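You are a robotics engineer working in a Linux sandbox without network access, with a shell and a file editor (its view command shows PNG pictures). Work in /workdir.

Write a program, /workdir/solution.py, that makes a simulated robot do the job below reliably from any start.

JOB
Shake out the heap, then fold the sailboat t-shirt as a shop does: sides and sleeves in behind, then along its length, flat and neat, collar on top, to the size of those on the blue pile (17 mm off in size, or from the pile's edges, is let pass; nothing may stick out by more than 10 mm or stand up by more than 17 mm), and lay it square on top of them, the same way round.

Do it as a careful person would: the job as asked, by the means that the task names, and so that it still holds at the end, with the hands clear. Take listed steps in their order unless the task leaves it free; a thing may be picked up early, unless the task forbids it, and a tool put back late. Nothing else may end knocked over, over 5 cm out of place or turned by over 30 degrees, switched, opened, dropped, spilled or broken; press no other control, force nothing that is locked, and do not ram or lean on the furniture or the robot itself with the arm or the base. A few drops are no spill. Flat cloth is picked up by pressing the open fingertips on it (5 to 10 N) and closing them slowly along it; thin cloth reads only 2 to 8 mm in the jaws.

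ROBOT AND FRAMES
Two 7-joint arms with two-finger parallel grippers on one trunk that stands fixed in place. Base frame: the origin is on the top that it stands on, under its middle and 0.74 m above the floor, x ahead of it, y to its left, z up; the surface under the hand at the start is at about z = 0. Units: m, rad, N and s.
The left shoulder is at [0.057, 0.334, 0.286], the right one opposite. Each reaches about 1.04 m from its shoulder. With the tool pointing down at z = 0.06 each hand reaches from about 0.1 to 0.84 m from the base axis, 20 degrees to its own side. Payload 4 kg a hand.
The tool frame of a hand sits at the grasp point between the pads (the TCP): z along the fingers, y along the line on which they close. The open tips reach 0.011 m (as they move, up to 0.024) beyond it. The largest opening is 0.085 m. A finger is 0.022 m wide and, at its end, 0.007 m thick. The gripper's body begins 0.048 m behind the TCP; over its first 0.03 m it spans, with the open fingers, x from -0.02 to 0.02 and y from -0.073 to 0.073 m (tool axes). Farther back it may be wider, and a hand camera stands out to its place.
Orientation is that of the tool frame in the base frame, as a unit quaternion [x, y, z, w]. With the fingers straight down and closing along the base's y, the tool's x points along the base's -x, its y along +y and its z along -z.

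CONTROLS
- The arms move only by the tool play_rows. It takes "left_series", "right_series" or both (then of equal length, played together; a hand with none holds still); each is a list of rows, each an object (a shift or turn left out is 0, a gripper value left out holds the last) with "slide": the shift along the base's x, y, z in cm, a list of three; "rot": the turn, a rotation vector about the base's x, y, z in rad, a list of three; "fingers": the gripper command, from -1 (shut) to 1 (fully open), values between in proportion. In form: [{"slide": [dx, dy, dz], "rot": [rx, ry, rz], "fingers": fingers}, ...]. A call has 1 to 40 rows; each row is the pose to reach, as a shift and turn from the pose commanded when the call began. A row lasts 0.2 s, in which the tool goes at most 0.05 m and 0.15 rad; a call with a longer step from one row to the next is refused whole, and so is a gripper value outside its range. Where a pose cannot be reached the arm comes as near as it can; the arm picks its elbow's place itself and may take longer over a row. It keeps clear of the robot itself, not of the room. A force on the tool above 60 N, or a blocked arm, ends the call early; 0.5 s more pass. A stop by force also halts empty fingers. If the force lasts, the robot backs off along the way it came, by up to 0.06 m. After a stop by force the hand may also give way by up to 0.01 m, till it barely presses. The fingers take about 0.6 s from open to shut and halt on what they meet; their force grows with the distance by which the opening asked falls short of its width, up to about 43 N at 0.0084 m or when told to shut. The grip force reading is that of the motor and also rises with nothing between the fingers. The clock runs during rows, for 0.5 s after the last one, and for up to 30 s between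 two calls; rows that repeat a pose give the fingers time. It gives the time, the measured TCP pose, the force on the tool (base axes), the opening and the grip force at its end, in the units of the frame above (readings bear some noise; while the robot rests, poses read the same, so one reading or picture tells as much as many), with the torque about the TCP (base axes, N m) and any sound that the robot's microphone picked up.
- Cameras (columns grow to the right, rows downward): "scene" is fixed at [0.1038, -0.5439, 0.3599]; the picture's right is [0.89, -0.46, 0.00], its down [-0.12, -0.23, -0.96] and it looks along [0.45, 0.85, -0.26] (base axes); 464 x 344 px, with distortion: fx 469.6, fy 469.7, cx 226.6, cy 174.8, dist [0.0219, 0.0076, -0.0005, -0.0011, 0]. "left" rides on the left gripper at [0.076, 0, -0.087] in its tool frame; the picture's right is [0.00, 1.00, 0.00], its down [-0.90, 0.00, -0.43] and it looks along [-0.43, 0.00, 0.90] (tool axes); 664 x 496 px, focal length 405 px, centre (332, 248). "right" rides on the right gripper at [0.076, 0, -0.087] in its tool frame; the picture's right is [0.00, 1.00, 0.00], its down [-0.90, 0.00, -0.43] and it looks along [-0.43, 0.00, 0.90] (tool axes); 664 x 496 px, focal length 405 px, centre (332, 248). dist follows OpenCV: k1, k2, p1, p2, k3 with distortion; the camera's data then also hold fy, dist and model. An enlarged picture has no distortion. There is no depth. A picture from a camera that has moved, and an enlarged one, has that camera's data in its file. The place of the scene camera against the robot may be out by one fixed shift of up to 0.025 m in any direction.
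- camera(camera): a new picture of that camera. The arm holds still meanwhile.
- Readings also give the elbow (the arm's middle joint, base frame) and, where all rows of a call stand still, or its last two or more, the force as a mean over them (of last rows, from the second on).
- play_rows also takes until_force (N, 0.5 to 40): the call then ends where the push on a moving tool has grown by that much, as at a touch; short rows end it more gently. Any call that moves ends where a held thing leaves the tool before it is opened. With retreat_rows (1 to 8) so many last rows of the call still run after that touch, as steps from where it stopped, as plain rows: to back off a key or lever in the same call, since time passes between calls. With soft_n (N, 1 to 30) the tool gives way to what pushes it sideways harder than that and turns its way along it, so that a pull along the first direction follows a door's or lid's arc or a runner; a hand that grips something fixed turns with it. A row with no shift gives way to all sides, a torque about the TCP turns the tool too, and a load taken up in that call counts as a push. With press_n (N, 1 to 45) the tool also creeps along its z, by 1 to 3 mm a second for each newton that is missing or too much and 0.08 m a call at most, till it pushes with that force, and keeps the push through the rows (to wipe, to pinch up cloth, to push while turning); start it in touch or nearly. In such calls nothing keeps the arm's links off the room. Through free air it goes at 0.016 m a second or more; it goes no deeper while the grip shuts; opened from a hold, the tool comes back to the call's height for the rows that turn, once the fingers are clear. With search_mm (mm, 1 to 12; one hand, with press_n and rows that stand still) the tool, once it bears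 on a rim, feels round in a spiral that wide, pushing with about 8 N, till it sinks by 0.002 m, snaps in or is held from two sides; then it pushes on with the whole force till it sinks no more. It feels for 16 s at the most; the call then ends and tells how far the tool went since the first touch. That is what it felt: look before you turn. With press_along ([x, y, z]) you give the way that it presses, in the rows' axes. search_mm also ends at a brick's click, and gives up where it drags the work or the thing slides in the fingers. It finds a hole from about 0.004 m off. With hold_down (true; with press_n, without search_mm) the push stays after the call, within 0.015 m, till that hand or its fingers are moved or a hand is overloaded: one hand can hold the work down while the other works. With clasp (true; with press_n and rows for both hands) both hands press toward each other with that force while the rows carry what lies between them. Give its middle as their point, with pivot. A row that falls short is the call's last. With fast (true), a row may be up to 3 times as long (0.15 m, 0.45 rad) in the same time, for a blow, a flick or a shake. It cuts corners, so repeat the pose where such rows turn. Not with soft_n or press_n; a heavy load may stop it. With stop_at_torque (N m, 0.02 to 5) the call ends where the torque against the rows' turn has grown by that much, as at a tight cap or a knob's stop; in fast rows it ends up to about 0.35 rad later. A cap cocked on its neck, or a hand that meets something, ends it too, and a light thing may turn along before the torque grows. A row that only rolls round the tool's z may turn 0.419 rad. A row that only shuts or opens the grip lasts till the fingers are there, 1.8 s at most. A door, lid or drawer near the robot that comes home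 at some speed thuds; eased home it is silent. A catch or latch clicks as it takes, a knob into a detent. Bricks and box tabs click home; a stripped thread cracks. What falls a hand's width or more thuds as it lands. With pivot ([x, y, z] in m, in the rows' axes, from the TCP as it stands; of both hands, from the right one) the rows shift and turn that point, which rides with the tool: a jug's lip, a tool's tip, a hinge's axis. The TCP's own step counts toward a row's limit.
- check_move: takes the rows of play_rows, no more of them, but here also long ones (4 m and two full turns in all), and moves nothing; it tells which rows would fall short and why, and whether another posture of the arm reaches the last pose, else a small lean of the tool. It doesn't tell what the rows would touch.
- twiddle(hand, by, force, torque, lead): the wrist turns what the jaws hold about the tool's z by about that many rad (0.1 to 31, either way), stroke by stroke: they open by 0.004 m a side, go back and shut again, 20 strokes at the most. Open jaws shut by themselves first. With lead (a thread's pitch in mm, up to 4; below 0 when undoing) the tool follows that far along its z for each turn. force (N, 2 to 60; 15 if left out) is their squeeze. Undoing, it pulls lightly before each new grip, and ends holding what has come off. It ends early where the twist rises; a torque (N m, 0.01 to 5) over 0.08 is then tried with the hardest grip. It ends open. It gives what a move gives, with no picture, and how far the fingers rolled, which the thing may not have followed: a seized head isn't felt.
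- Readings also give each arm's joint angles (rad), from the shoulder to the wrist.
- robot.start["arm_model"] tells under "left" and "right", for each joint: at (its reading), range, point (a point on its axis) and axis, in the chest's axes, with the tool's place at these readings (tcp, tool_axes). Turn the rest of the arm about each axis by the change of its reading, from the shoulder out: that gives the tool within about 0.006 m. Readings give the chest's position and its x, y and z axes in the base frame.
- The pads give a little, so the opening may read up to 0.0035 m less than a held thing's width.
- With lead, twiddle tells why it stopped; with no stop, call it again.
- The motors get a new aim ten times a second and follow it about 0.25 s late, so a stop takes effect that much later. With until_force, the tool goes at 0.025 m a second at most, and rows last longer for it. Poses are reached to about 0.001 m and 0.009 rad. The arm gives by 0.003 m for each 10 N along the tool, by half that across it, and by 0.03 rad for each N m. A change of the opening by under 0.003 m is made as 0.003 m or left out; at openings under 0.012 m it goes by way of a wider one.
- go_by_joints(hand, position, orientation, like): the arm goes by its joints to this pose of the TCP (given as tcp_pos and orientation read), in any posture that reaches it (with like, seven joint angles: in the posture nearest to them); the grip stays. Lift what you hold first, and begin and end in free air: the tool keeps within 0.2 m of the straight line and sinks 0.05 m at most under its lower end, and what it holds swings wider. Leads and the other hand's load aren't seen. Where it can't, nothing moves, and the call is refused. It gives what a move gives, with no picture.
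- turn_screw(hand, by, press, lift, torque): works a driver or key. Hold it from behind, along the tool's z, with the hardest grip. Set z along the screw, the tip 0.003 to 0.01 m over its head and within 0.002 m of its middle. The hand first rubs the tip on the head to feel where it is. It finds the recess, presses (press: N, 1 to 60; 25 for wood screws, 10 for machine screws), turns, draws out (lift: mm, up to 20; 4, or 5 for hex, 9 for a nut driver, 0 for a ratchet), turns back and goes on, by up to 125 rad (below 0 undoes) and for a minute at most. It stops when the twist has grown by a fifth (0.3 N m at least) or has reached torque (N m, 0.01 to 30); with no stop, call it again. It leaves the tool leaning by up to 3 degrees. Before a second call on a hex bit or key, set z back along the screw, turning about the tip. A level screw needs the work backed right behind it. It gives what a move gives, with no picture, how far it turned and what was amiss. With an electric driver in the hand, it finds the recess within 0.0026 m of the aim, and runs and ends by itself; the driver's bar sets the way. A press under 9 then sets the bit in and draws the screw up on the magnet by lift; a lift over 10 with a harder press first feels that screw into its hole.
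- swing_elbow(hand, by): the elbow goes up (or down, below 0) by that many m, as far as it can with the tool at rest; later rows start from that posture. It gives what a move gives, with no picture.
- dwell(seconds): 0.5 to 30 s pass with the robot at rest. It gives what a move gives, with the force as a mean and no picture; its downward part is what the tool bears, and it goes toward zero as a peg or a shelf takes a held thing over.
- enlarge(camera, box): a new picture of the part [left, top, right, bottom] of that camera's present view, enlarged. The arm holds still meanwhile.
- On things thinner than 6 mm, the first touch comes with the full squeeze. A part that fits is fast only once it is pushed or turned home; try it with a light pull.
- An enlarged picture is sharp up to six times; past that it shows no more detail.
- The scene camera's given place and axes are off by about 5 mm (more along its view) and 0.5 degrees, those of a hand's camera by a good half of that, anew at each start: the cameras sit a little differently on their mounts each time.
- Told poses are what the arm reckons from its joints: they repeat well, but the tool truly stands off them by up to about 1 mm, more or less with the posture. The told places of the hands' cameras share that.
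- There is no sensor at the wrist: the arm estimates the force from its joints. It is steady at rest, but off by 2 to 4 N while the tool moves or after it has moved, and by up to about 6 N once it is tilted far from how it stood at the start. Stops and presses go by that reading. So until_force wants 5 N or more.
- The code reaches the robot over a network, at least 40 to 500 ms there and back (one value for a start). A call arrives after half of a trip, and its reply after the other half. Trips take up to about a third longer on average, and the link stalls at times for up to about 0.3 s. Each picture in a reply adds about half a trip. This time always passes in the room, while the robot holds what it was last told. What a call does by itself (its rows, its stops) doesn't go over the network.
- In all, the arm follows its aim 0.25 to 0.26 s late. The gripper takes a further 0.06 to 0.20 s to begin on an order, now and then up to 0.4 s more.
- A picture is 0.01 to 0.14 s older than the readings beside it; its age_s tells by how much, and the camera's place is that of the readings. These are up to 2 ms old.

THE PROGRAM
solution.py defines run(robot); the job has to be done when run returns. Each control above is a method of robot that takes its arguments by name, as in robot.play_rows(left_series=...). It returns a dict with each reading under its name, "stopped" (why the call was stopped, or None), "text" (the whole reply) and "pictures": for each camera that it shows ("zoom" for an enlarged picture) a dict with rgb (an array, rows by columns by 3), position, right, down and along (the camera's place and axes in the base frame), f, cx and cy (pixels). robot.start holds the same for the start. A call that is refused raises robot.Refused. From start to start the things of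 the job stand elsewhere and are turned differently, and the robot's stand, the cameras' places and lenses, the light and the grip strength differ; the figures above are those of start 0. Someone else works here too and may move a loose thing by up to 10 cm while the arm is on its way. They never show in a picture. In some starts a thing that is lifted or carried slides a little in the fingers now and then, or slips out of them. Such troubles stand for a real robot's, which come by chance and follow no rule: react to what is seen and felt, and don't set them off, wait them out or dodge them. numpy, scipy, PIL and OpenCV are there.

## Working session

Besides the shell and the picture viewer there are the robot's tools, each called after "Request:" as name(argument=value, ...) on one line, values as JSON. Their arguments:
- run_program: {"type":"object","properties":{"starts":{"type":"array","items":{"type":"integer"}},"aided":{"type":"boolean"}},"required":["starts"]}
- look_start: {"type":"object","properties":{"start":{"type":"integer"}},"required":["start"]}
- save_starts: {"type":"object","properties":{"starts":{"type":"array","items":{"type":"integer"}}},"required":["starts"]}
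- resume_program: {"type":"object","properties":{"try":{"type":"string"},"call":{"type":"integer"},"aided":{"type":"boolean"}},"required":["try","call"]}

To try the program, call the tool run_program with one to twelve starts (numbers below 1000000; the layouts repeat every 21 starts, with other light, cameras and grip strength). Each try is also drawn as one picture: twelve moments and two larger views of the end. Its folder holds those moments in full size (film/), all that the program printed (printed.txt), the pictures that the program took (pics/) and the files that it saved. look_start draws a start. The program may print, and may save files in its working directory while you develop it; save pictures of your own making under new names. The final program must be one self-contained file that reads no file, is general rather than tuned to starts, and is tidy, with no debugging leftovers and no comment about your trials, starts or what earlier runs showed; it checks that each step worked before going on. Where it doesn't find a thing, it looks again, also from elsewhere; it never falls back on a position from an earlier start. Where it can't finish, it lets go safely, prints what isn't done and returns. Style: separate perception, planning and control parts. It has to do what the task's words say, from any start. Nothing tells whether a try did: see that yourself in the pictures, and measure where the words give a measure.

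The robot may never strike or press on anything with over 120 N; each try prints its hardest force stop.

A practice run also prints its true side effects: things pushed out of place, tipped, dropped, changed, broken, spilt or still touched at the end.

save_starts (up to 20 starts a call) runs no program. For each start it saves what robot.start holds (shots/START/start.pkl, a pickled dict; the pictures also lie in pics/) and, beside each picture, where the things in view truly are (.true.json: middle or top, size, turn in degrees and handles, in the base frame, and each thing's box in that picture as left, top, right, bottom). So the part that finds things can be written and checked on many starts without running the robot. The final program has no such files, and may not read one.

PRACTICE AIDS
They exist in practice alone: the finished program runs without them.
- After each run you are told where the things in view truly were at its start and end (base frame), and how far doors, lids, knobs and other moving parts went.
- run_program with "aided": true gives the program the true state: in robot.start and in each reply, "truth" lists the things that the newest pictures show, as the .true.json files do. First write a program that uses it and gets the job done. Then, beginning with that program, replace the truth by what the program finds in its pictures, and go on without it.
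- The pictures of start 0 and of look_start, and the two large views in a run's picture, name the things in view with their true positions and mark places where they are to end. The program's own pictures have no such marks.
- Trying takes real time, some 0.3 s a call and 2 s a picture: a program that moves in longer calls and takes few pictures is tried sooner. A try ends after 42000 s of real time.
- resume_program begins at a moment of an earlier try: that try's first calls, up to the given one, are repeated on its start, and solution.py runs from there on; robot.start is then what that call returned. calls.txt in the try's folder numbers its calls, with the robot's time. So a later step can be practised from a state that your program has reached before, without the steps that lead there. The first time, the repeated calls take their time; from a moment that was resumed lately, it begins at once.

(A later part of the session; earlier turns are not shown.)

```bash
cd /workdir && cat src/c_space.py src/e_control.py src/f_job.py
```

```text
# ----------------------------------------------------------------------------
# Planning: free space, ways through it, and places to look from
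#
# A path is an array of poses; a move is a dict of equally long paths by hand.
# ----------------------------------------------------------------------------

POSTS = np.array([[0.06, 0.33, 0.055, 0.34], [0.06, -0.33, 0.055, 0.34], [-0.01, 0.0, 0.05, 0.9]])  # x, y, radius, top
SIGHT_TILT = 0.26  # from the fingers to the middle of what the hand camera sees past them


def raised(poses, dz):
    return poses + np.array([0, 0, dz, 0, 0, 0])


def turned(poses, angle):
    return poses + np.array([0, 0, 0, angle, 0, 0])


def in_steps(move, step, turn):
    """The move cut into rows no longer than step (m) and turn (rad), and each row's place along the old paths."""
    counts = 1
    for path in move.values():
        change = np.diff(path, axis=0)
        angles = np.abs(change[:, 3]) + np.linalg.norm(change[:, 4:], axis=1)
        lengths = np.linalg.norm(change[:, :3], axis=1) + TCP_TO_TIP * np.linalg.norm(change[:, 4:], axis=1)
        counts = np.maximum(counts, np.ceil(np.maximum(lengths / step, angles / turn)).astype(int))
    places = np.concatenate([k + np.arange(1, n + 1) / n for k, n in enumerate(counts)])
    knots = np.arange(len(counts) + 1)
    return {hand: np.column_stack([np.interp(places, knots, column) for column in np.transpose(path)])
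            for hand, path in move.items()}, places


def arm_gap(one, other):
    """The room between two arms' balls, pose by pose."""
    (a, a_radii), (b, b_radii) = one, other
    return (np.linalg.norm(a[:, :, None] - b[:, None], axis=-1) - a_radii[:, None] - b_radii).min((1, 2))


class Space:
    """Tells how much room the arms have among the table, the walls, the pile and the robot itself."""

    def __init__(self):
        self.table = None
        self.pile = None

    def room(self, hand, poses):
        """Room to spare at each pose (negative where it won't do), and the arm's balls."""
        arm = Postures(hand, poses)
        centres, radii = arm.balls()
        n = len(HAND_BALLS)
        beside = np.linalg.norm(centres[:, :n, None, :2] - POSTS[:, :2], axis=-1) - POSTS[:, 2]
        posts = np.maximum(beside, centres[:, :n, None, 2] - POSTS[:, 3]).min(-1) - radii[:n]
        room = [arm.slack, posts.min(1), (centres[:, 1:n, 2] - radii[1:n]).min(1) + 0.01]
        if self.table is not None:
            room.append((self.table.from_walls(centres) - radii).min(1) + 0.005)
            room.append(self.table.inside(centres[:, :n]).min(1) + 0.08)
        if self.pile is not None:
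            apart = np.maximum(self.pile.distance(centres[:, 1:n]) - 0.01, centres[:, 1:n, 2] - self.pile.height - 0.01)
            room.append((apart - radii[1:n]).min(1) + 0.01)
        return np.min(room, axis=0), (centres, radii)

    def move_room(self, move, resting=()):
        rooms, balls = zip(*(self.room(hand, path) for hand, path in move.items()))
        least = min(1.0 if hand in resting else room.min() for hand, room in zip(move, rooms))
        return least if len(balls) == 1 else min(least, arm_gap(*balls).min())

    def with_best_headings(self, move, liking=None):
        """The move with each gripper put round the better way (it grips alike after a half turn), and its room."""
        options = {}
        for hand, path in move.items():
            roll = Postures(hand, path).roll
            middle = np.round(-(roll.max() + roll.min()) / 2 / np.pi)
            options[hand] = []
            for halves in (middle - 1, middle, middle + 1):
                if np.abs(roll + halves * np.pi).max() < 3.3 or halves == middle:
                    option = turned(path, halves * np.pi)
                    room, balls = self.room(hand, option)
                    bonus = -0.001 * np.abs(roll + halves * np.pi).max() + (liking(option) if liking else 0)
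                    options[hand].append((option, room.min(), balls, bonus))
        best = None
        for choice in itertools.product(*options.values()):
            room = min(option[1] for option in choice)
            if len(choice) == 2:
                room = min(room, arm_gap(choice[0][2], choice[1][2]).min())
            merit = min(room, 0.02) + (sum(option[3] for option in choice) if room > 0 else 0)
            if best is None or merit > best[0]:
                best = merit, {hand: option[0] for hand, option in zip(move, choice)}, room
        return best[1], best[2]

    def parks(self, hand):
        """Poses in which a hand waits, the one farthest from the other arm first."""
        side = 1 if hand == "left" else -1
        poses = np.array([pose(SHOULDER[hand][:2] + 0.33 * along(side * a), 0.20, side * a)
                          for a in (0.6, 0.2, -0.2, -0.6, -1.0)])
        room = self.room(hand, poses)[0]
        return poses[room >= min(0.01, room.max())]

    def way(self, now, goal, lowest):
        """A move of both empty hands from one pair of poses to another, crossing no lower than lowest."""
        def route(hand, height, by_park):
            a, b = now[hand], goal[hand]
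            if np.allclose(a, b, atol=0.004):
                return np.array([a] * 5)
            first, last = raised(a, max(0, height - a[2])), raised(b, max(0, height - b[2]))
            return np.array([a, first, self.parks(hand)[0] if by_park else (first + last) / 2, last, b])

        best, resting = None, [hand for hand in HANDS if np.allclose(now[hand], goal[hand], atol=0.004)]
        for parks in ((), ("left",), ("right",), HANDS):
            for height in (lowest, lowest + 0.08, lowest + 0.2):
                routes = {hand: route(hand, height, hand in parks) for hand in HANDS}
                for waits in (None, *HANDS):
                    timing = {hand: [0, 1, 2, 3, 4] if waits is None else
                              [0, 1, 1, 1, 2, 3, 4] if hand == waits else [0, 1, 2, 3, 3, 3, 4] for hand in HANDS}
                    move = {hand: routes[hand][timing[hand]] for hand in HANDS}
                    rows, places = in_steps(move, 0.04, 0.2)
                    crossing = (places >= 1) & (places <= places[-1] - 1)
                    room = self.move_room({hand: path[crossing] for hand, path in rows.items()}, resting)
                    if room >= 0:
                        return move, room
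                    if best is None or room > best[1]:
                        best = move, room
        return best

    def lookouts(self, hand, points, now, height):
        """Poses from which the hand's camera sees the points, best first, with the camera's places."""
        target = (points.min(0) + points.max(0)) / 2
        offsets = [np.zeros(2)] + [r * along(a) for r in (0.1, 0.2, 0.3, 0.42) for a in np.arange(8) * np.pi / 4]
        grid = np.array([[*(target[:2] + offset), height + rise, heading] for offset in offsets
                         for rise in (0.0, 0.07, 0.14) for heading in np.arange(-4, 4) * np.pi / 4])
        place = grid[:, :3]
        aim = target - place
        slant = np.arctan2(np.linalg.norm(aim[:, :2], axis=1), -aim[:, 2])
        lean = -SIGHT_TILT * along(grid[:, 3]).T - aim[:, :2] * (slant / (np.linalg.norm(aim[:, :2], axis=1) + 1e-9))[:, None]
        poses = np.column_stack([grid, lean])
        tcp, axes = tool_frames(poses)
        poses[:, :3] += place - (tcp + axes @ CAMERA_PLACE)
        poses[:, 3] -= 2 * np.pi * np.round(Postures(hand, poses).roll / (2 * np.pi))
        room, (centres, radii) = self.room(hand, poses)
        rays = (points[None] - place[:, None]) @ axes @ CAMERA_AXES.T
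        x, y = rays[..., 0] / rays[..., 2], rays[..., 1] / rays[..., 2]
        missed = 1 - ((np.abs(x) < 0.76) & (y > -0.57) & clear_of_fingers(x * 1.05, y + 0.02)).mean(1)
        cost = (10 * missed + slant + 1.5 * (place[:, 2] - height) + 0.04 * np.abs(poses[:, 3] - now[3])
                + 0.1 * np.linalg.norm(poses[:, 4:], axis=1))
        order = [k for k in np.argsort(cost) if room[k] > 0.012]
        return [(cost[k], poses[k], place[k], (centres[k:k + 1], radii)) for k in order]

    def viewpoints(self, points, now, height, pair):
        """Poses for both hands to look at the points, and the hands that look (two, apart, if pair), best first."""
        def hides(place, balls):
            centres, radii = balls[0][0], balls[1]
            rays = points - place
            share = np.clip((centres - place) @ rays.T / (rays ** 2).sum(1), 0, 1)
            distance = np.linalg.norm(place + share[..., None] * rays - centres[:, None], axis=-1)
            return (distance < radii[:, None] + 0.015).any()

        lookouts = {hand: self.lookouts(hand, points, now[hand], height) for hand in HANDS}
        ranked = sorted(((item, hand) for hand in HANDS for item in lookouts[hand][:40]), key=lambda e: e[0][0])
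        for (_, first, place, balls), hand in ranked:
            other = OTHER[hand]
            if pair:
                for _, second, there, its_balls in lookouts[other][:250]:
                    if (np.linalg.norm(there[:2] - place[:2]) > 0.19 and arm_gap(balls, its_balls)[0] > 0.03
                            and not hides(place, its_balls) and not hides(there, balls)):
                        return {hand: first, other: second}, [hand, other]
            else:
                for rest in (now[other], *self.parks(other)):
                    its_balls = Postures(other, rest).balls()
                    if rest[2] > 0.15 and arm_gap(balls, its_balls)[0] > 0.03 and not hides(place, its_balls):
                        return {hand: first, other: rest}, [hand]
        raise Failure("no place to look from was found")


# ----------------------------------------------------------------------------
# Control
# ----------------------------------------------------------------------------

PRESS = 7.0
EMPTY_JAWS = 0.0015


def tip_drop(opening):
    """How much higher the fingertips stand at this opening than when shut."""
    return 0.057 * (1 - np.sqrt(1 - ((opening / 2 - 0.005) / 0.057) ** 2))


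class Arms:
    """Moves the two hands and takes their pictures."""

    def __init__(self, robot, space):
        self.robot, self.space = robot, space
        self.wood = {}
        self.pose = {}
        self.read(robot.start)

    def read(self, reply):
        self.reply = reply
        for hand in HANDS:
            tcp = np.array(reply[f"{hand}_tcp_pos"], float)
            axes = Rotation.from_quat(reply[f"{hand}_orientation"]).as_matrix()
            self.pose[hand] = pose_of(tcp, axes, 0.0)
            roll = reply[f"{hand}_joint angles"][6] * (-1 if hand == "left" else 1)
            self.pose[hand][3] += 2 * np.pi * np.round((roll - Postures(hand, self.pose[hand]).roll[0]) / (2 * np.pi))

    def jaws(self, hand):
        return self.reply[f"{hand}_gripper_width"]

    def holds(self, hand):
        return EMPTY_JAWS < self.jaws(hand)

    def play(self, rows, openings=None, **options):
        """One call that plays rows of poses; openings has a width (or None) for each row."""
        series = {}
        for hand, path in rows.items():
            (tcp,), (axes,) = tool_frames(self.pose[hand])
            tcps, frames = tool_frames(path)
            turns = Rotation.from_matrix(frames @ axes.T).as_rotvec()
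            series[f"{hand}_series"] = [{"slide": (100 * (p - tcp)).tolist(), "rot": r.tolist()}
                                        for p, r in zip(tcps, turns)]
            for row, width in zip(series[f"{hand}_series"], [] if openings is None else openings):
                if width is not None:
                    row["fingers"] = float(np.clip(2 * width / FULL_OPENING - 1, -1, 1))
        self.read(self.robot.play_rows(**series, **options))

    def follow(self, move, step=0.04, turn=0.14, openings=None):
        """Goes along a move from the present poses; openings has a width (or None) for each of its poses."""
        rows, places = in_steps({hand: np.vstack([self.pose[hand], path]) for hand, path in move.items()}, step, turn)
        widths = [None if openings is None else openings[int(np.ceil(place - 1e-9)) - 1] for place in places]
        options = {"fast": True} if step > 0.048 or turn > 0.148 else {}
        for first in range(0, len(places), 40):
            part = {hand: path[first:first + 40] for hand, path in rows.items()}
            self.play(part, widths[first:first + 40], **options)
            short = max(np.linalg.norm(self.pose[hand][:3] - path[-1, :3]) for hand, path in part.items())
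            if self.reply["stopped"] or short > 0.02:
                raise Failure(f"a move ended short by {short:.3f} m ({self.reply['stopped'] or 'out of reach'})")

    def travel(self, goal, opening, lowest):
        """Brings the empty hands to poses in free air; a hand without one keeps out of the way."""
        best = None
        for idle in (self.pose, {hand: self.space.parks(hand)[0] for hand in HANDS}):
            move, room = self.space.way(self.pose, {hand: goal.get(hand, idle[hand]) for hand in HANDS}, lowest)
            if best is None or room > best[1]:
                best = move, room
            if room >= 0 or len(goal) == 2:
                break
        move, room = best
        if room < -0.03:
            raise Failure("no free way for the arms was found")
        moving = np.max([np.abs(np.diff(path, axis=0)).max(1) for path in move.values()], axis=0) > 0.003
        moving[-1] = True
        self.follow({hand: path[1:][moving] for hand, path in move.items()}, 0.08, 0.3, [opening] * moving.sum())

    def take_posture(self, hand, goal):
        """Goes by the joints, to end with the elbow up and the wrist unwound."""
        arm = Postures(hand, goal)
        self.read(self.robot.go_by_joints(hand=hand, position=arm.tcp[0].tolist(), like=arm.joints(),
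                                          orientation=Rotation.from_matrix(arm.axes[0]).as_quat().tolist()))

    def posture_error(self, hand):
        """How far the shoulder's joints are from the elbow-up posture (rad)."""
        planned = Postures(hand, self.pose[hand]).joints()
        return float(np.abs(np.subtract(self.reply[f"{hand}_joint angles"][:3], planned[:3])).max())

    def raise_elbows(self):
        for hand in HANDS:
            if Postures(hand, self.pose[hand]).elbow[0, 2] - self.reply[f"{hand}_elbow"][2] > 0.01:
                self.read(self.robot.swing_elbow(hand=hand, by=0.3))

    def picture(self, hand, points=None):
        """A View from a hand's camera; with points, enlarged to the part that holds them."""
        if points is None:
            return View(self.robot.camera(camera=hand)["pictures"][hand])
        camera = self.robot.start["pictures"][hand]
        (tcp,), (axes,) = tool_frames(self.pose[hand])
        rays = (points - tcp - axes @ CAMERA_PLACE) @ axes @ CAMERA_AXES.T
        pixels = camera["f"] * rays[:, :2] / rays[:, 2:] + [camera["cx"], camera["cy"]]
        size = np.array(camera["rgb"].shape[1::-1])
        half = size / 2 * min(1.0, np.max((np.ptp(pixels, axis=0) + 16) / size))
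        middle = np.clip((pixels.min(0) + pixels.max(0)) / 2, half, size - half)
        box = [int(round(v)) for v in (*(middle - half), *(middle + half))]
        return View(self.robot.enlarge(camera=hand, box=box)["pictures"]["zoom"])

    def look(self, points, height=0.5, pair=False, lowest=0.15):
        """Views of the points from above: one, or two from places apart."""
        goal, hands = self.space.viewpoints(points, self.pose, height, pair)
        self.travel(goal, FULL_OPENING, lowest)
        return [self.picture(hand, points).balance(self.wood[hand]) for hand in hands]

    def pinch(self, grips, opening, sweeps=None):
        """Presses the open fingertips on the cloth and shuts them slowly, so as to end at the grips' poses.

        With a sweep (a level unit vector) the finger on that side stays where it is, and the other comes to it.
        """
        widths = np.r_[opening, opening, np.linspace(opening, 0, 6), 0]
        shifts = {hand: np.outer((widths - 0.008).clip(0) / 2, np.r_[-sweeps[hand] if sweeps else np.zeros(2), 0, 0, 0, 0])
                  for hand in grips}
        touch = {hand: raised(grip + shifts[hand][0], -tip_drop(opening)) for hand, grip in grips.items()}
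        self.follow({hand: np.array([raised(p, 0.015), p]) for hand, p in touch.items()}, 0.045)
        self.play({hand: self.pose[hand] + shifts[hand] - shifts[hand][0] for hand in grips}, widths, press_n=PRESS)

    def release(self, hands, opening=0.03, away=0.06):
        """Opens the fingers, the lower one staying where it is, and draws the hands back along their fingers."""
        move = {}
        for hand in hands:
            here = self.pose[hand]
            axes = tool_frames(here)[1][0]
            upper = axes[:, 1] * np.clip(axes[2, 1] / 0.3, -1, 1) * (opening - self.jaws(hand)) / 2
            shifts = [upper / 2, upper, upper - 0.015 * axes[:, 2], upper - 0.04 * axes[:, 2] + 0.004 * UP,
                      upper - 0.04 * axes[:, 2] + away * UP]
            move[hand] = here + np.pad(shifts, ((0, 0), (0, 3)))
        self.follow(move, 0.045, openings=[opening] + [None] * 4)


# ----------------------------------------------------------------------------
# The job
# ----------------------------------------------------------------------------

class Job:
    def __init__(self, robot):
        self.space = Space()
        self.arms = Arms(robot, self.space)

    def survey(self):
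        """Finds the table and the pile, and returns the views taken."""
        arms = self.arms
        sides = dict(zip(HANDS, (1, -1)))
        near = {hand: pose([0.40, 0.17 * side], 0.43, 0.0) for hand, side in sides.items()}
        far = {hand: pose([0.46, 0.17 * side], 0.44, -side * (np.pi - 0.15), [-0.2, 0.0]) for hand, side in sides.items()}
        odd = [hand for hand in HANDS if arms.reply[f"{hand}_joint angles"][1] < 0.0]
        if odd:
            arms.travel({hand: arms.pose[hand] if hand in odd else near[hand] for hand in HANDS}, FULL_OPENING, 0.2)
        for hand in odd:
            arms.take_posture(hand, near[hand])
        views = []
        for station in (near, far):
            arms.travel(station, FULL_OPENING, 0.2)
            views += [arms.picture(hand) for hand in HANDS]
        arms.wood = {hand: view.wood_colour() for hand, view in zip(HANDS, views)}
        for hand, view in zip(HANDS * 2, views):
            view.balance(arms.wood[hand])
        self.table = self.space.table = Table(views)
        return views
```

```bash
cd /workdir && cat dev/xp.py dev/exp1.py dev/exp2.py solution.py dev/build.py
```

```text
"""Helpers for experiments."""
import os,sys,time,pickle,numpy as np
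from sol import *
import logger
np.set_printoptions(precision=3,suppress=True,linewidth=220)
def variant(tag):
    os.makedirs('/tmp/var',exist_ok=True)
    for k in range(100):
        try: os.close(os.open(f'/tmp/var/{tag}_{k}',os.O_CREAT|os.O_EXCL)); return k
        except FileExistsError: pass
def state(r,label):
    t=r.shirt(); print('STATE',label,{k:v for k,v in t.items() if k not in('name','box')},flush=True); return t
def true_pile(r):
    for t in r.start['truth']:
        if 'folded' in t['name'] and t['centre'][2]>0.02: return Box(t['centre'][:2],np.radians(t['yaw']+90),0.18,0.22,0.031)
def assign(job,paths,verbose=True):
    """paths: two pose paths; picks hands and headings."""
    best=None
    for order in (HANDS,HANDS[::-1]):
        rows,_=in_steps(dict(zip(order,paths)),0.04,0.2)
        rows={h:np.vstack([p[0],rows[h]]) for h,p in zip(order,paths)}
        m,room=job.space.with_best_headings(rows)
        if best is None or room>best[1]: best={h:turned(p,m[h][0,3]-p[0,3]) for h,p in zip(order,paths)},room
    if verbose: print('  plan room',round(best[1],3),{h:p[0] for h,p in best[0].items()})
    return best[0]
def grab(job,move,opening=0.055,sweeps=None):
    a=job.arms
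    a.travel({h:raised(p[0],0.05) for h,p in move.items()},opening,0.14)
    a.pinch({h:p[0] for h,p in move.items()},opening,sweeps)
    print('  jaws',[a.jaws(h) for h in move])
def shake(job,d,amp=0.04,n=2,dz=0.0):
    a=job.arms; s=np.r_[amp*np.asarray(d),dz,0,0,0]
    seq=[1,1,-1,-1]*n+[0,0]
    a.play({h:a.pose[h]+np.outer(seq,s) for h in HANDS},fast=True)
def overhead(job,r,label,centre,half=0.27):
    pts=np.array([[centre[0]+dx,centre[1]+dy,0] for dx in(-half,0,half) for dy in(-half,0,half)])
    v=job.arms.look(pts,0.5)[0]; state(r,label)
    c=Cloth(v,job.table,job.space.pile); return c
def start(robot,tag,mock=False):
    if not mock: sys.stdout=open('log.txt','w',buffering=1)
    k=variant(tag); print('variant',k,os.getcwd(),time.strftime('%X'))
    r=logger.Logged(robot); r._shirt=[t for t in robot.start['truth'] if 'sail' in t['name']][0] if robot.start.get('truth') else None
    return r,k
from xp import *
V=[dict(lay=1,second=['hem']),dict(lay=1,second=['sh']),dict(lay=1,second=['flip']),dict(lay=1,second=['hem','sh2']),
   dict(lay=-1,second=['hem']),dict(lay=-1,second=[],fling=1),dict(lay=-1,second=['hem'],back=1),dict(lay=1,second=['collar']),
   dict(lay=1,second=['hem'],roll=1),dict(lay=1,second=['hem'],fast=1),dict(lay=1,second=['sh'],wide=1),dict(lay=1,second=['hem'],edge=1)]
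def run(robot,mock=None):
    r,k=start(robot,'e1',mock is not None); k=k if mock is None else mock; v=V[k%12]; print(v)
    job=Job(r); a=job.arms
    views=job.survey(); job.space.pile=find_pile(views,0.031) or true_pile(r)
    print('pile',job.space.pile and vars(job.space.pile)); t=state(r,'start')
    s2,s3=np.array(t['own_corners'][2][:2]),np.array(t['own_corners'][3][:2])
    ang=bearing(s3-s2)-np.arctan2(-0.161,0.125); R=np.array([along(ang),left_of(along(ang))])
    gl,gr=s2+np.array([0,-0.014])@R,s3+np.array([0.010,-0.002])@R
    cy=-0.135; X=np.array([1.0,0]); d=v['lay']
    x0,x1=(0.27,0.60) if d>0 else (0.66,0.37)
    def at(x,half,z,lean=0.0): return [pose([x,cy+half],z,np.pi/2,[lean,0]),pose([x,cy-half],z,-np.pi/2,[lean,0])]
    half=0.195
    g=[pose(gl,0.004,np.radians(132)+ang),pose(gr,0.004,ang-np.radians(5))]
    knots=[g,[raised(p,0.16) for p in g],at(0.47,half,0.33)]
    move={h:np.array([kn[i] for kn in knots]) for i,h in enumerate(HANDS)}
    grab(job,move); a.follow({h:p[1:] for h,p in move.items()},0.045)
    def go(*knots,step=0.045,turn=0.14): a.follow({h:np.array([kn[i] for kn in knots]) for i,h in enumerate(HANDS)},step,turn)
    shake(job,X); r.camera(camera='scene'); state(r,'hung')
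    if v.get('fling'):
        go(at(0.66,half,0.30,-0.3)); go(at(0.52,half,0.16)); go(at(0.40,half,0.11),at(0.33,half,0.05),at(0.36,half,0.015),step=0.14,turn=0.4)
    elif v.get('back'):
        go(at(0.66,half,0.30,-0.3),at(0.40,half,0.11),at(0.36,half,0.10),at(0.45,half,0.015))
    elif v.get('roll'):
        go(at(x0,half,0.30),at(x1,half,0.02,-0.0)); go(at(x1,half,0.10,0.0)); go(at(x1+0.09,half,0.06,-0.3),at(x1+0.07,half,0.015,-0.2),step=0.14,turn=0.4)
    else:
        go(at(x0,half,0.30,0 if d>0 else -0.3),at(x1,half,0.012))
    r.camera(camera='scene'); state(r,'laid'); a.release(HANDS,0.04)
    c=overhead(job,r,'lay1',[0.47,cy])
    for op in v['second']:
        t=r.shirt(); C=np.array(t['own_corners'])[:,:2]; neck=np.array(t['neck'][:2])
        if op=='hem':
            pts=sorted(C[:2],key=lambda p:-p[1]); out=unit(pts[0]-pts[1]); w=np.linalg.norm(pts[0]-pts[1])
            hs=[bearing(out),bearing(-out)]
            if v.get('edge'): hs=[0.0,0.0]
            g=[pose(p,0.004,h) for p,h in zip(pts,hs)]; half=max(w/2,0.138); L=0.42
            # the face ends down: it looks towards -x whichever way the shirt lay first
            dd=-1
            def at2(x,z,lean): return [pose([x,cy+half],z,0 if v.get('edge') else np.pi/2,[lean,0]),pose([x,cy-half],z,0 if v.get('edge') else -np.pi/2,[lean,0])]
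            grab(job,{h:p[None] for h,p in zip(HANDS,g)},0.04)
            go([raised(p,0.05) for p in g],at2(0.47,0.30,0),at2(0.56,0.47,-0.6))
            shake(job,X); r.camera(camera='scene'); state(r,'hemhung')
            go(at2(0.73,0.44,-0.85)); go(at2(0.29,0.012,0.06),**(dict(step=0.09,turn=0.3) if v.get('fast') else {}))
        elif op in('sh','sh2','flip'):
            across=unit(C[2]-C[3]); across*=np.sign(across[1]); fwd=-left_of(across)
            half=0.125 if v.get('wide') else 0.088
            mid=neck+fwd*(-0.018 if op=='sh2' else 0.018+(0.012 if v.get('wide') else 0))
            g=[pose(mid+half*across,0.006,bearing(across)),pose(mid-half*across,0.006,bearing(-across))]
            grab(job,{h:p[None] for h,p in zip(HANDS,g)},0.04)
            if op=='flip':
                line=(C[2,0]+C[3,0])/2; rad=line-mid[0]
                go(*[at(line-rad*np.cos(q),half,0.012+rad*np.sin(q)*0.9,-0.3*q/np.pi) for q in np.linspace(0,np.pi,7)[1:-1]],at(line+rad+0.02,half,0.012,-0.4))
            else:
                go([raised(p,0.05) for p in g],at(0.47,half,0.30),at(0.42,half,0.44,-0.35))
                shake(job,X); r.camera(camera='scene'); state(r,'shhung')
                go(at(0.25,half,0.41,0),at(0.69,half,0.012,-0.2))
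        elif op=='collar':
            line=(C[2,0]+C[3,0])/2; p=neck+[0.012,0]; rad=line-p[0]
            move={'right':np.array([pose(p,0.006,np.pi/2)]+[pose([line-rad*np.cos(q),p[1]],0.012+rad*np.sin(q)*0.9,np.pi/2,[-0.3*q/np.pi,0]) for q in np.linspace(0,np.pi,7)[1:-1]]+[pose([line+rad+0.01,p[1]],0.012,np.pi/2,[-0.3,0])])}
            grab(job,move,0.04); a.follow({'right':move['right'][1:]})
        r.camera(camera='scene'); state(r,'laid '+op); a.release(['right'] if op=='collar' else HANDS,0.04)
        c=overhead(job,r,'after '+op,[0.48,cy])
    print('done',time.strftime('%X'))
from xp import *
def run(robot,mock=None):
    r,k=start(robot,'e2',mock is not None)
    job=Job(r); a=job.arms
    views=job.survey(); T=job.table
    print('TABLE',np.round(T.corners,3).tolist(),T.walls.tolist(),'clutter',area_of(T.clutter),a.wood)
    pickle.dump((T,a.wood),open('table.pkl','wb')) if mock is None else None
    pile=find_pile(views,0.031); print('pile',pile and (pile.centre,pile.angle,pile.width,pile.length),'h',pile_height(views))
    def sw(l): print('SWIVEL',l,[round(a.posture_error(h),2) for h in HANDS],[np.round(np.array(a.reply[h+'_elbow'])-Postures(h,a.pose[h]).elbow[0],2) for h in HANDS])
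    sw('survey')
    if k%2==0: a.raise_elbows(); sw('raised')
    a.play({h:a.pose[h][None] for h in HANDS},[0.0]); print('EMPTY',[a.jaws(h) for h in HANDS])
    sh,pl=__import__('util').truth(int(os.getcwd().split('start')[-1]) if mock is None else mock)
    tp=Box(pl['centre'][:2],np.radians(pl['yaw']+90),0.18,0.22,0.031); job.space.pile=tp
    vs=a.look(np.c_[tp.corners(0.04),[0.03]*4],0.42,pair=True,lowest=0.2); sw('pile')
    pile=find_pile(vs,0.031); print('PILE',pile and (tp.local(pile.centre),wrap(pile.angle-tp.angle),pile.width,pile.length),'h',pile_height(vs))
    c=np.array(sh['centre'][:2]); pts=np.array([[*(c+0.15*along(q)),0] for q in np.arange(8)*np.pi/4]+[[*c,0.12]])
    vs=a.look(pts,0.45,pair=True,lowest=0.2); sw('heap')
    for i in range(2):
        a.travel({h:job.space.parks(h)[0] for h in HANDS},0.05,0.2); sw('park')
        a.travel({'left':pose([0.33,0.02],0.17,0.5),'right':pose([0.40,-0.2],0.17,-1.0)},0.05,0.2); sw('low')
    print('done',time.strftime('%X'))
import sys,traceback; sys.path[:0]=['/workdir/dev']
import exp2
def run(robot):
    try: exp2.run(robot)
    except Exception: print(traceback.format_exc(),flush=True)
import glob,sys
def source(): return ''.join(open(f).read() for f in sorted(glob.glob('/workdir/src/[a-z]_*.py')))
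if __name__=='__main__':
    open('/workdir/dev/sol.py','w').write(source())
```

```bash
cd /workdir && cat dev/mock.py dev/tables.py dev/topv.py dev/sheet.py dev/logger.py dev/util.py; ls runs | head -80
```

```text
"""Kinematic stand-in for the robot: no cloth physics; renders a flat scene."""
import pickle, numpy as np, cv2, sol
from scipy.spatial.transform import Rotation as Rot
import util
class Refused(Exception): pass
class Mock:
    Refused=Refused
    def __init__(s,start,table,verbose=False):
        s.start=pickle.load(open(f'/workdir/shots/{start}/start.pkl','rb')); s.table=table; s.verbose=verbose
        s.shirt,s.pile=util.truth(start); s.t=0; s.log=[]
        s.p={h:np.array(s.start[h+'_tcp_pos']) for h in sol.HANDS}; s.R={h:Rot.from_quat(s.start[h+'_orientation']) for h in sol.HANDS}
        s.roll={h:s.start[h+'_joint angles'][6]*(-1 if h=='left' else 1) for h in sol.HANDS}; s.w={h:0.085 for h in sol.HANDS}
        c=np.array(s.shirt['own_corners']); s.polys=[(np.array([c[2][:2]+(c[2]-c[3])[:2]*0.1,s.shirt['neck'][:2],c[3][:2]+(c[3]-c[2])[:2]*0.1,c[0][:2]]),(65,110,150))]
        s.start['truth']=[s.shirt,s.pile]; s.hook=None; s.worst=1
    def arm(s,h):
        P=sol.pose_of(s.p[h],s.R[h].as_matrix(),0); a=sol.Postures(h,P); P[3]+=2*np.pi*np.round((s.roll[h]-a.roll[0])/2/np.pi); a=sol.Postures(h,P); s.roll[h]=a.roll[0]; return a
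    def reply(s,**k):
        o={'stopped':None,'text':'','t':round(s.t,1),'pictures':{},'truth':[s.shirt,s.pile]}
        for h in sol.HANDS:
            a=s.arm(h); o.update({h+'_tcp_pos':s.p[h].tolist(),h+'_orientation':s.R[h].as_quat().tolist(),h+'_joint angles':a.joints(),h+'_gripper_width':max(s.w[h],0.005),h+'_ft_force':[0,0,0],h+'_elbow':a.elbow[0].tolist(),h+'_gripper_force':10})
        o.update(k); return o
    def play_rows(s,left_series=None,right_series=None,fast=False,**k):
        ser={h:r for h,r in zip(sol.HANDS,(left_series,right_series)) if r}; n=len(next(iter(ser.values())))
        assert 1<=n<=40 and all(len(r)==n for r in ser.values()); assert not(fast and 'press_n' in k)
        import json; json.dumps(ser)
        p0,R0=dict(s.p),dict(s.R); m=3 if fast else 1; w0=dict(s.w)
        for i in range(n):
            for h,rows in ser.items():
                p=p0[h]+np.array(rows[i].get('slide',[0,0,0]))/100; R=Rot.from_rotvec(rows[i].get('rot',[0,0,0]))*R0[h]
                if np.linalg.norm(p-s.p[h])>0.05*m or (R*s.R[h].inv()).magnitude()>0.15*m: raise AssertionError(f'row {i} too long {np.linalg.norm(p-s.p[h])} {(R*s.R[h].inv()).magnitude()}')
                s.p[h],s.R[h]=p,R
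                if 'fingers' in rows[i]: s.w[h]=(rows[i]['fingers']+1)/2*0.085
            A={h:s.arm(h) for h in sol.HANDS}; g=min(sol.arm_gap(A['left'].balls(),A['right'].balls())[0],*[A[h].slack[0] for h in ser])
            s.worst=min(s.worst,g)
            if g<-0.01 and s.verbose: print('  MOCK tight',round(g,3),i,{h:(np.round(s.p[h],2),round(A[h].slack[0],3)) for h in A})
        s.t+=n*0.2+0.7
        if s.hook: s.hook(s,w0)
        return s.reply()
    def go_by_joints(s,hand,position,orientation,like):
        s.p[hand]=np.array(position); s.R[hand]=Rot.from_quat(orientation); s.roll[hand]=like[6]*(-1 if hand=='left' else 1); s.t+=10; return s.reply()
    def swing_elbow(s,hand,by): s.t+=2; return s.reply()
    def dwell(s,seconds): s.t+=seconds; return s.reply()
    def render(s,h,f,cx,cy):
        A=s.R[h].as_matrix(); ax=sol.CAMERA_AXES@A.T; pos=s.p[h]+A@sol.CAMERA_PLACE
        im=np.zeros((496,664,3),'u1'); im[:]=(120,85,65)
        def fill(P,z,col):
            P=np.asarray(P); P=np.concatenate([np.linspace(a,b,30) for a,b in zip(P,np.roll(P,-1,0))]); d=(np.c_[P,np.full(len(P),z)]-pos)@ax.T; d=d[d[:,2]>0.03]
            if len(d)>2: cv2.fillPoly(im,[np.round((d[:,:2]/d[:,2:]*f+[cx,cy])*16).astype('i4')],col,cv2.LINE_AA,4)
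        for w in s.table.walls:
            n=w[:2]; t=sol.left_of(n); o=n*w[2]; fill([o+t,o-t,o-t+n*0.5,o+t+n*0.5],0,(160,160,160))
        fill(s.table.corners,0,(165,135,103))
        b=sol.Box(s.pile['centre'][:2],np.radians(s.pile['yaw']+90),0.18,0.22)
        fill(b.at(np.array([-.088,.088,.09,.06,.05,0,-.05,-.06,-.09]),np.array([-.11,-.11,.088,.098,.11,.1,.11,.098,.088])),0.031,(110,145,160))
        for P,col,*z in s.polys: fill(P,z[0] if z else 0.004,col)
        return {'rgb':im,'position':pos,'right':ax[0],'down':ax[1],'along':ax[2],'f':f,'cx':cx,'cy':cy}
    def camera(s,camera): s.t+=0.3; return {'pictures':{camera:s.render(camera,404.7,332,248) if camera!='scene' else None},'truth':[s.shirt,s.pile]}
    def enlarge(s,camera,box):
        assert box[0]>=0 and box[1]>=0 and box[2]<=664 and box[3]<=496,box
        k=664/(box[2]-box[0]); s.t+=0.3; return {'pictures':{'zoom':s.render(camera,404.7*k,(332-box[0])*k,(248-box[1])*k)},'truth':[s.shirt,s.pile]}
def table_of(s):
    import glob
    fs=sorted(glob.glob(f'/workdir/runs/006_start{s%21}/pics/*.png'))[3:7]
    vs=[sol.View(util.loadpic(f)) for f in fs]; wood=[vs[2].wood_colour(),vs[3].wood_colour()]
    return sol.Table([v.balance(wood[i%2]) for i,v in enumerate(vs)])
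import glob,pickle,sol,util,numpy as np,cv2,mock
def load(s):
    fs=glob.glob(f'/workdir/runs/00[89]_start{s%21}/table.pkl')
    return pickle.load(open(fs[0],'rb'))[0] if fs else mock.table_of(s)
if __name__=='__main__':
    ims=[]
    for s in range(21):
        T=load(s); fs=sorted(glob.glob(f'/workdir/runs/00[89]_start{s}/pics/*.png'))[3:7]
        im=np.zeros((760,540,3),'u1')
        for f in fs:
            p=util.loadpic(f); m=util.rgbmap(p); seen=sol.View(p).from_above()[3]; im[seen]=(m*(120/np.median(m[seen]))).clip(0,255).astype('u1')[seen]
        im[T.clutter]=(0,0,160); util.poly(im,T.corners,(0,255,0),w=2)
        for w in T.walls: util.poly(im,[w[:2]*w[2]+sol.left_of(w[:2]),w[:2]*w[2]-sol.left_of(w[:2])],(0,0,255),False,2)
        for p in sol.POSTS: cv2.circle(im,tuple(int(v) for v in sol.to_cell(p[:2])),int(p[2]/sol.CELL),(255,255,255),2)
        ims.append(util.upright(im)[50:,50:-50]); print(s,np.round(T.walls,3).tolist(),end='; ')
    cv2.imwrite('../view/b.png',util.sheet(ims,6,320,list(range(21))))
"""topv.py out cols cx cy half res files... : pictures redrawn from above (x up, y left) with a 5 cm grid."""
import sys,cv2,numpy as np
from top import top,loadpic
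from sheet import sheet
def tv(f,cx,cy,half,res,z=0.004,grid=0.05):
    p=loadpic(f); im,ok,_=top(p,cx-half,cx+half,cy-half,cy+half,res,z); im=im[:,:,::-1].astype('f4'); im=np.clip(im*125/np.median(im[ok]),0,255).astype('u1').copy()
    for x in np.arange(np.ceil((cx-half)/grid)*grid,cx+half,grid):
        for y in np.arange(np.ceil((cy-half)/grid)*grid,cy+half,grid):
            cv2.circle(im,(int(round((cy+half-y)/res)),int(round((cx+half-x)/res))),1,(0,255,255) if round(x/grid)%2==0 and round(y/grid)%2==0 else (255,255,255),-1)
    return im
if __name__=='__main__':
    out,cols=sys.argv[1],int(sys.argv[2]); cx,cy,half,res=map(float,sys.argv[3:7]); fs=sys.argv[7:]
    cv2.imwrite(out,sheet([tv(f,cx,cy,half,res) for f in fs],cols,None,[f.replace('/pics','').split('runs/')[-1] for f in fs]))
import sys, cv2, numpy as np
def sheet(ims, cols, w=None, labels=None):
    if w:
        ims=[cv2.resize(i,(w,int(i.shape[0]*w/i.shape[1])),interpolation=cv2.INTER_AREA) for i in ims]
    H=max(i.shape[0] for i in ims); W=max(i.shape[1] for i in ims)
    rows=(len(ims)+cols-1)//cols
    out=np.zeros((rows*H,cols*W,3),np.uint8)
    for k,i in enumerate(ims):
        if i.ndim==2: i=cv2.cvtColor(i,cv2.COLOR_GRAY2BGR)
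        r,c=divmod(k,cols); out[r*H:r*H+i.shape[0],c*W:c*W+i.shape[1]]=i
        if labels: cv2.putText(out,str(labels[k]),(c*W+3,r*H+14),0,0.5,(0,255,255),1,cv2.LINE_AA)
    return out
if __name__=='__main__':
    out=sys.argv[1]; cols=int(sys.argv[2]); w=int(sys.argv[3]); fs=sys.argv[4:]
    cv2.imwrite(out,sheet([cv2.imread(f) for f in fs],cols,w,['/'.join(f.split('/')[-3:])[-28:] for f in fs]))
import sys,time,os,numpy as np
class Logged:
    """Wraps the robot: logs each call to log.txt and keeps the newest truth."""
    def __init__(s,robot):
        s._r=robot; s.start=robot.start; s.Refused=robot.Refused; s.truth=robot.start.get('truth'); s.n=0
    def shirt(s): return s._shirt
    def __getattr__(s,name):
        def call(**k):
            t=time.time(); s.n+=1
            try: o=getattr(s._r,name)(**k)
            except Exception as e: print(f'#{s.n} {name} REFUSED {e}',flush=True); raise
            for x in o.get('truth') or []:
                if 'sail' in x['name']: s._shirt=x
            opts={a:b for a,b in k.items() if not a.endswith('series') and a not in('position','orientation','like')}
            rows=len(k.get('left_series') or k.get('right_series') or [])
            line=f"#{s.n} {name} n={rows} {opts} real={time.time()-t:.0f} t={o.get('t')}"
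            if 'left_tcp_pos' in o:
                for h in('left','right'):
                    if h+'_series' in k or k.get('hand')==h: line+=f" {h[0]}:{np.round(o[h+'_tcp_pos'],3).tolist()} w={o[h+'_gripper_width']:.4f} g={o[h+'_gripper_force']} F={o[h+'_ft_force']} q={np.round(o[h+'_joint angles'],1).tolist()} e={np.round(o[h+'_elbow'],2).tolist()}"
                extra=[l for l in o['text'].split('\n') if l and not l.startswith(('t:','left_','right_','chest','left joints','right joints'))]
                if extra: line+=' !! '+' / '.join(extra)
            print(line,flush=True)
            return o
        return call
import json,glob,cv2,numpy as np
from top import loadpic
from sheet import sheet
def truth(s):
    T={}
    for c in ('scene','left','right'):
        for t in json.load(open(f'/workdir/shots/{s%21}/pics/000_{c}.true.json'))['things']: T[t['name'],t['centre'][2]]=t
    return T['sailboat t-shirt',0.032],T['folded t-shirt',0.031]
def rgbmap(p,z=0.0):
    import sol
    v=sol.View(p); plane=np.column_stack([[sol.CELL,0,0],[0,sol.CELL,0],np.r_[sol.MAP_ORIGIN,z]-v.place])
    return cv2.warpPerspective(np.ascontiguousarray(p['rgb'][:,:,::-1]),v.lens@v.axes@plane,sol.MAP_SIZE,flags=cv2.INTER_LINEAR|cv2.WARP_INVERSE_MAP)
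def upright(im): return np.ascontiguousarray(im.transpose(1,0,*range(2,im.ndim))[::-1,::-1])
def poly(im,pts,col,closed=True,w=1):
    import sol
    cv2.polylines(im,[np.round(sol.to_cell(np.asarray(pts))*16).astype('i4')],closed,col,w,cv2.LINE_AA,4)
003_start5
004_start0
005_start12
005_start15
005_start18
005_start8
006_start0
006_start1
006_start10
006_start14
006_start16
006_start17
006_start19
006_start2
006_start20
006_start5
006_start6
006_start8
007_start12
007_start18
007_start29
007_start33
007_start39
007_start50
007_start54
007_start60
007_start71
007_start75
007_start8
007_start81
008_start0
008_start1
008_start10
008_start16
008_start17
008_start19
008_start20
008_start3
008_start4
008_start5
008_start7
008_start9
009_start11
009_start12
009_start13
009_start14
009_start15
009_start18
009_start2
009_start6
009_start8
```

```bash
cd /workdir/dev && python topv.py ../view/a.png 2 0.48 -0.135 0.3 0.001 ../runs/007_start8/pics/038_zoom.png ../runs/007_start71/pics/038_zoom.png ../runs/007_start75/pics/038_zoom.png ../runs/007_start29/pics/036_zoom.png && grep STATE ../runs/007_start8/log.txt | tail -2; grep STATE ../runs/007_start71/log.txt | tail -1;  ls ../runs/009_start8/pics; cat ../shots/8/pics/000_scene.true.json | head -c 2500
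```

```text
STATE laid hem {'centre': [0.509, -0.131, 0.004], 'corners': [[0.655, 0.053, 0.009], [0.29, 0.029, 0.01], [0.29, -0.292, 0.011], [0.652, -0.304, 0.011]], 'top_z': 0.031, 'own_corners': [[0.29, -0.289, 0.021], [0.289, 0.02, 0.01], [0.594, 0.043, 0.007], [0.594, -0.322, 0.001]], 'lies_open': 0.95, 'neck': [0.706, -0.126, 0.002]}
STATE after hem {'centre': [0.509, -0.131, 0.004], 'corners': [[0.655, 0.053, 0.009], [0.292, 0.029, 0.008], [0.281, -0.292, 0.004], [0.652, -0.304, 0.011]], 'top_z': 0.03, 'own_corners': [[0.281, -0.292, 0.004], [0.29, 0.018, 0.008], [0.594, 0.043, 0.007], [0.594, -0.322, 0.001]], 'lies_open': 0.96, 'neck': [0.706, -0.126, 0.002]}
STATE after hem {'centre': [0.507, -0.126, 0.005], 'corners': [[0.653, 0.047, 0.008], [0.278, 0.026, 0.005], [0.281, -0.285, 0.007], [0.65, -0.297, 0.001]], 'top_z': 0.031, 'own_corners': [[0.281, -0.285, 0.007], [0.279, 0.015, 0.008], [0.585, 0.09, 0.002], [0.59, -0.317, 0.004]], 'lies_open': 0.95, 'neck': [0.706, -0.12, 0.002]}
000_left.json
000_left.png
000_right.json
000_right.png
000_scene.json
000_scene.png
002_left.json
002_left.png
003_right.json
003_right.png
006_left.json
006_left.png
007_right.json
007_right.png
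010_zoom.json
010_zoom.png
011_zoom.json
011_zoom.png
014_zoom.json
014_zoom.png
015_zoom.json
015_zoom.png
{"time_s": 0.0, "things": [{"name": "sailboat t-shirt", "centre": [0.635, -0.042, 0.032], "corners": [[0.635, 0.086, 0.008], [0.56, 0.037, 0.002], [0.663, -0.16, 0.003], [0.709, -0.127, 0.004]], "top_z": 0.111, "own_corners": [[0.71, -0.067, 0.001], [0.64, -0.047, 0.001], [0.626, 0.069, 0.001], [0.657, -0.133, 0.001]], "lies_open": 0.21, "neck": [0.566, 0.011, 0.005], "box": [222, 241, 355, 339]}, {"name": "folded t-shirt", "centre": [0.487, 0.206, 0.031], "size": [0.189, 0.229, 0.021], "yaw": -179.0, "tilt": 0, "foot_top_z": [0.021, 0.042], "box": [107, 223, 216, 277]}, {"name": "folded t-shirt", "centre": [0.491, 0.196, 0.01], "size": [0.189, 0.229, 0.021], "yaw": 178.0, "tilt": 0, "foot_top_z": [-0.002, 0.022], "box": [118, 256, 219, 289]}]}
```

View /workdir/view/a.png

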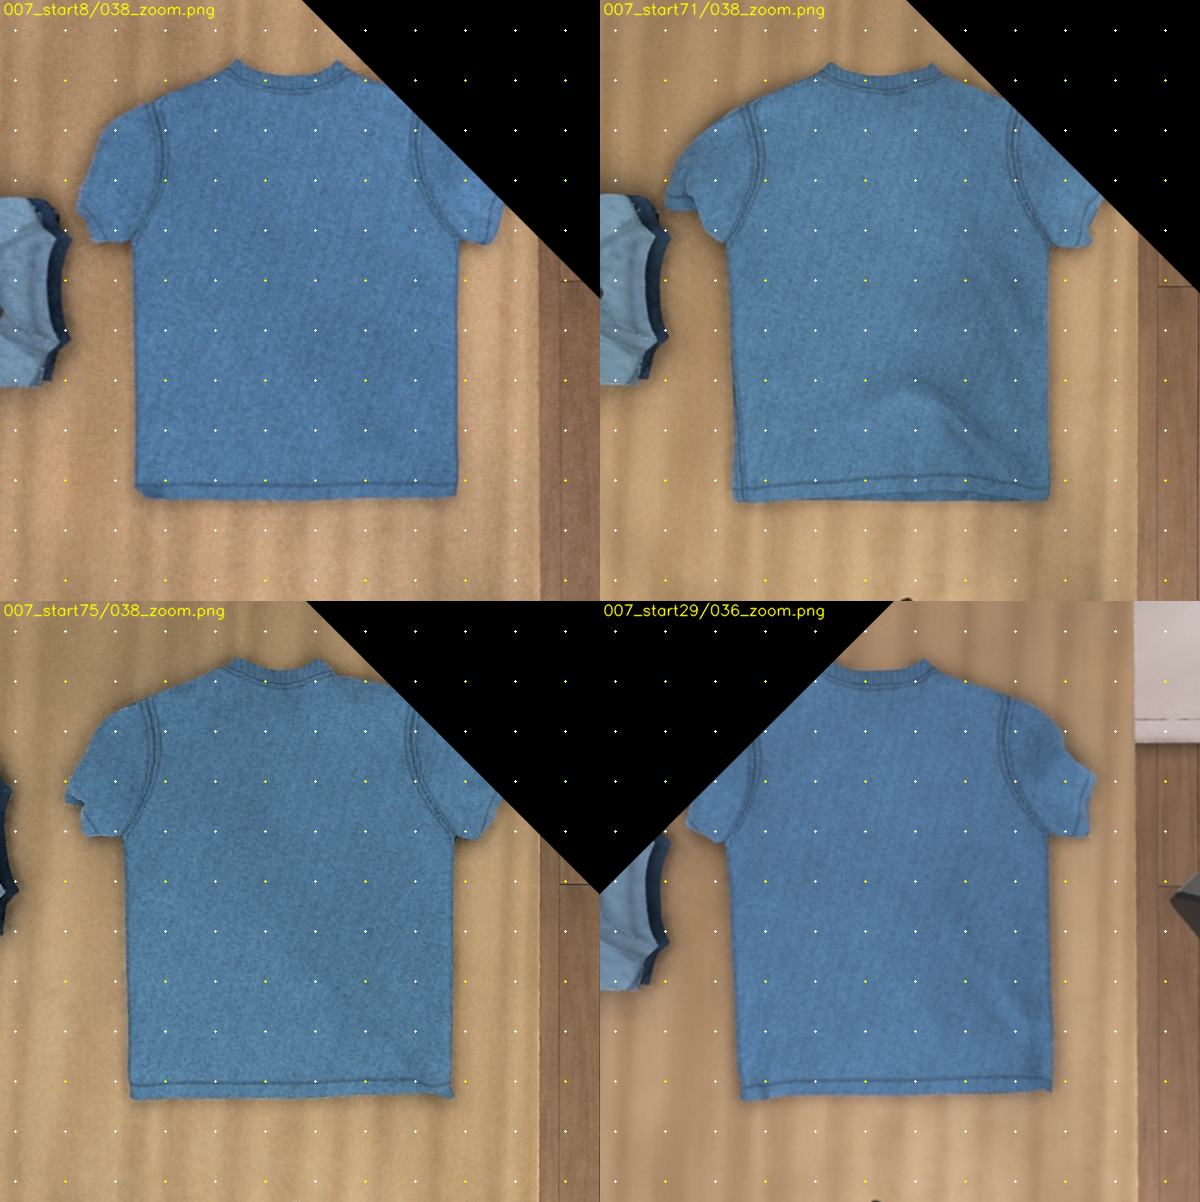

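```bash
cd /workdir/dev && python tables.py | head -c 1500
```

```text
0 [[1.0, 0.031, 0.65]]; 1 [[1.0, 0.03, 0.546]]; 2 [[1.0, 0.003, 0.733]]; 3 [[1.0, -0.003, 0.741]]; 4 [[1.0, -0.003, 0.631]]; 5 [[0.73, -0.684, 0.648]]; 6 [[1.0, -0.008, 0.529]]; 7 [[1.0, 0.016, 0.732]]; 8 [[1.0, 0.005, 0.836]]; 9 [[1.0, -0.003, 0.741]]; 10 [[0.727, -0.687, 0.651]]; 11 [[1.0, -0.003, 0.633]]; 12 [[1.0, 0.005, 0.842]]; 13 [[1.0, -0.016, 0.638]]; 14 [[1.0, -0.008, 0.638]]; 15 [[1.0, -0.0, 0.836]]; 16 [[0.739, -0.674, 0.654]]; 17 [[0.013, -1.0, 0.547]]; 18 [[1.0, 0.015, 0.734]]; 19 [[0.7, 0.714, 0.685]]; 20 [[0.7, -0.714, 0.635]]; 
```

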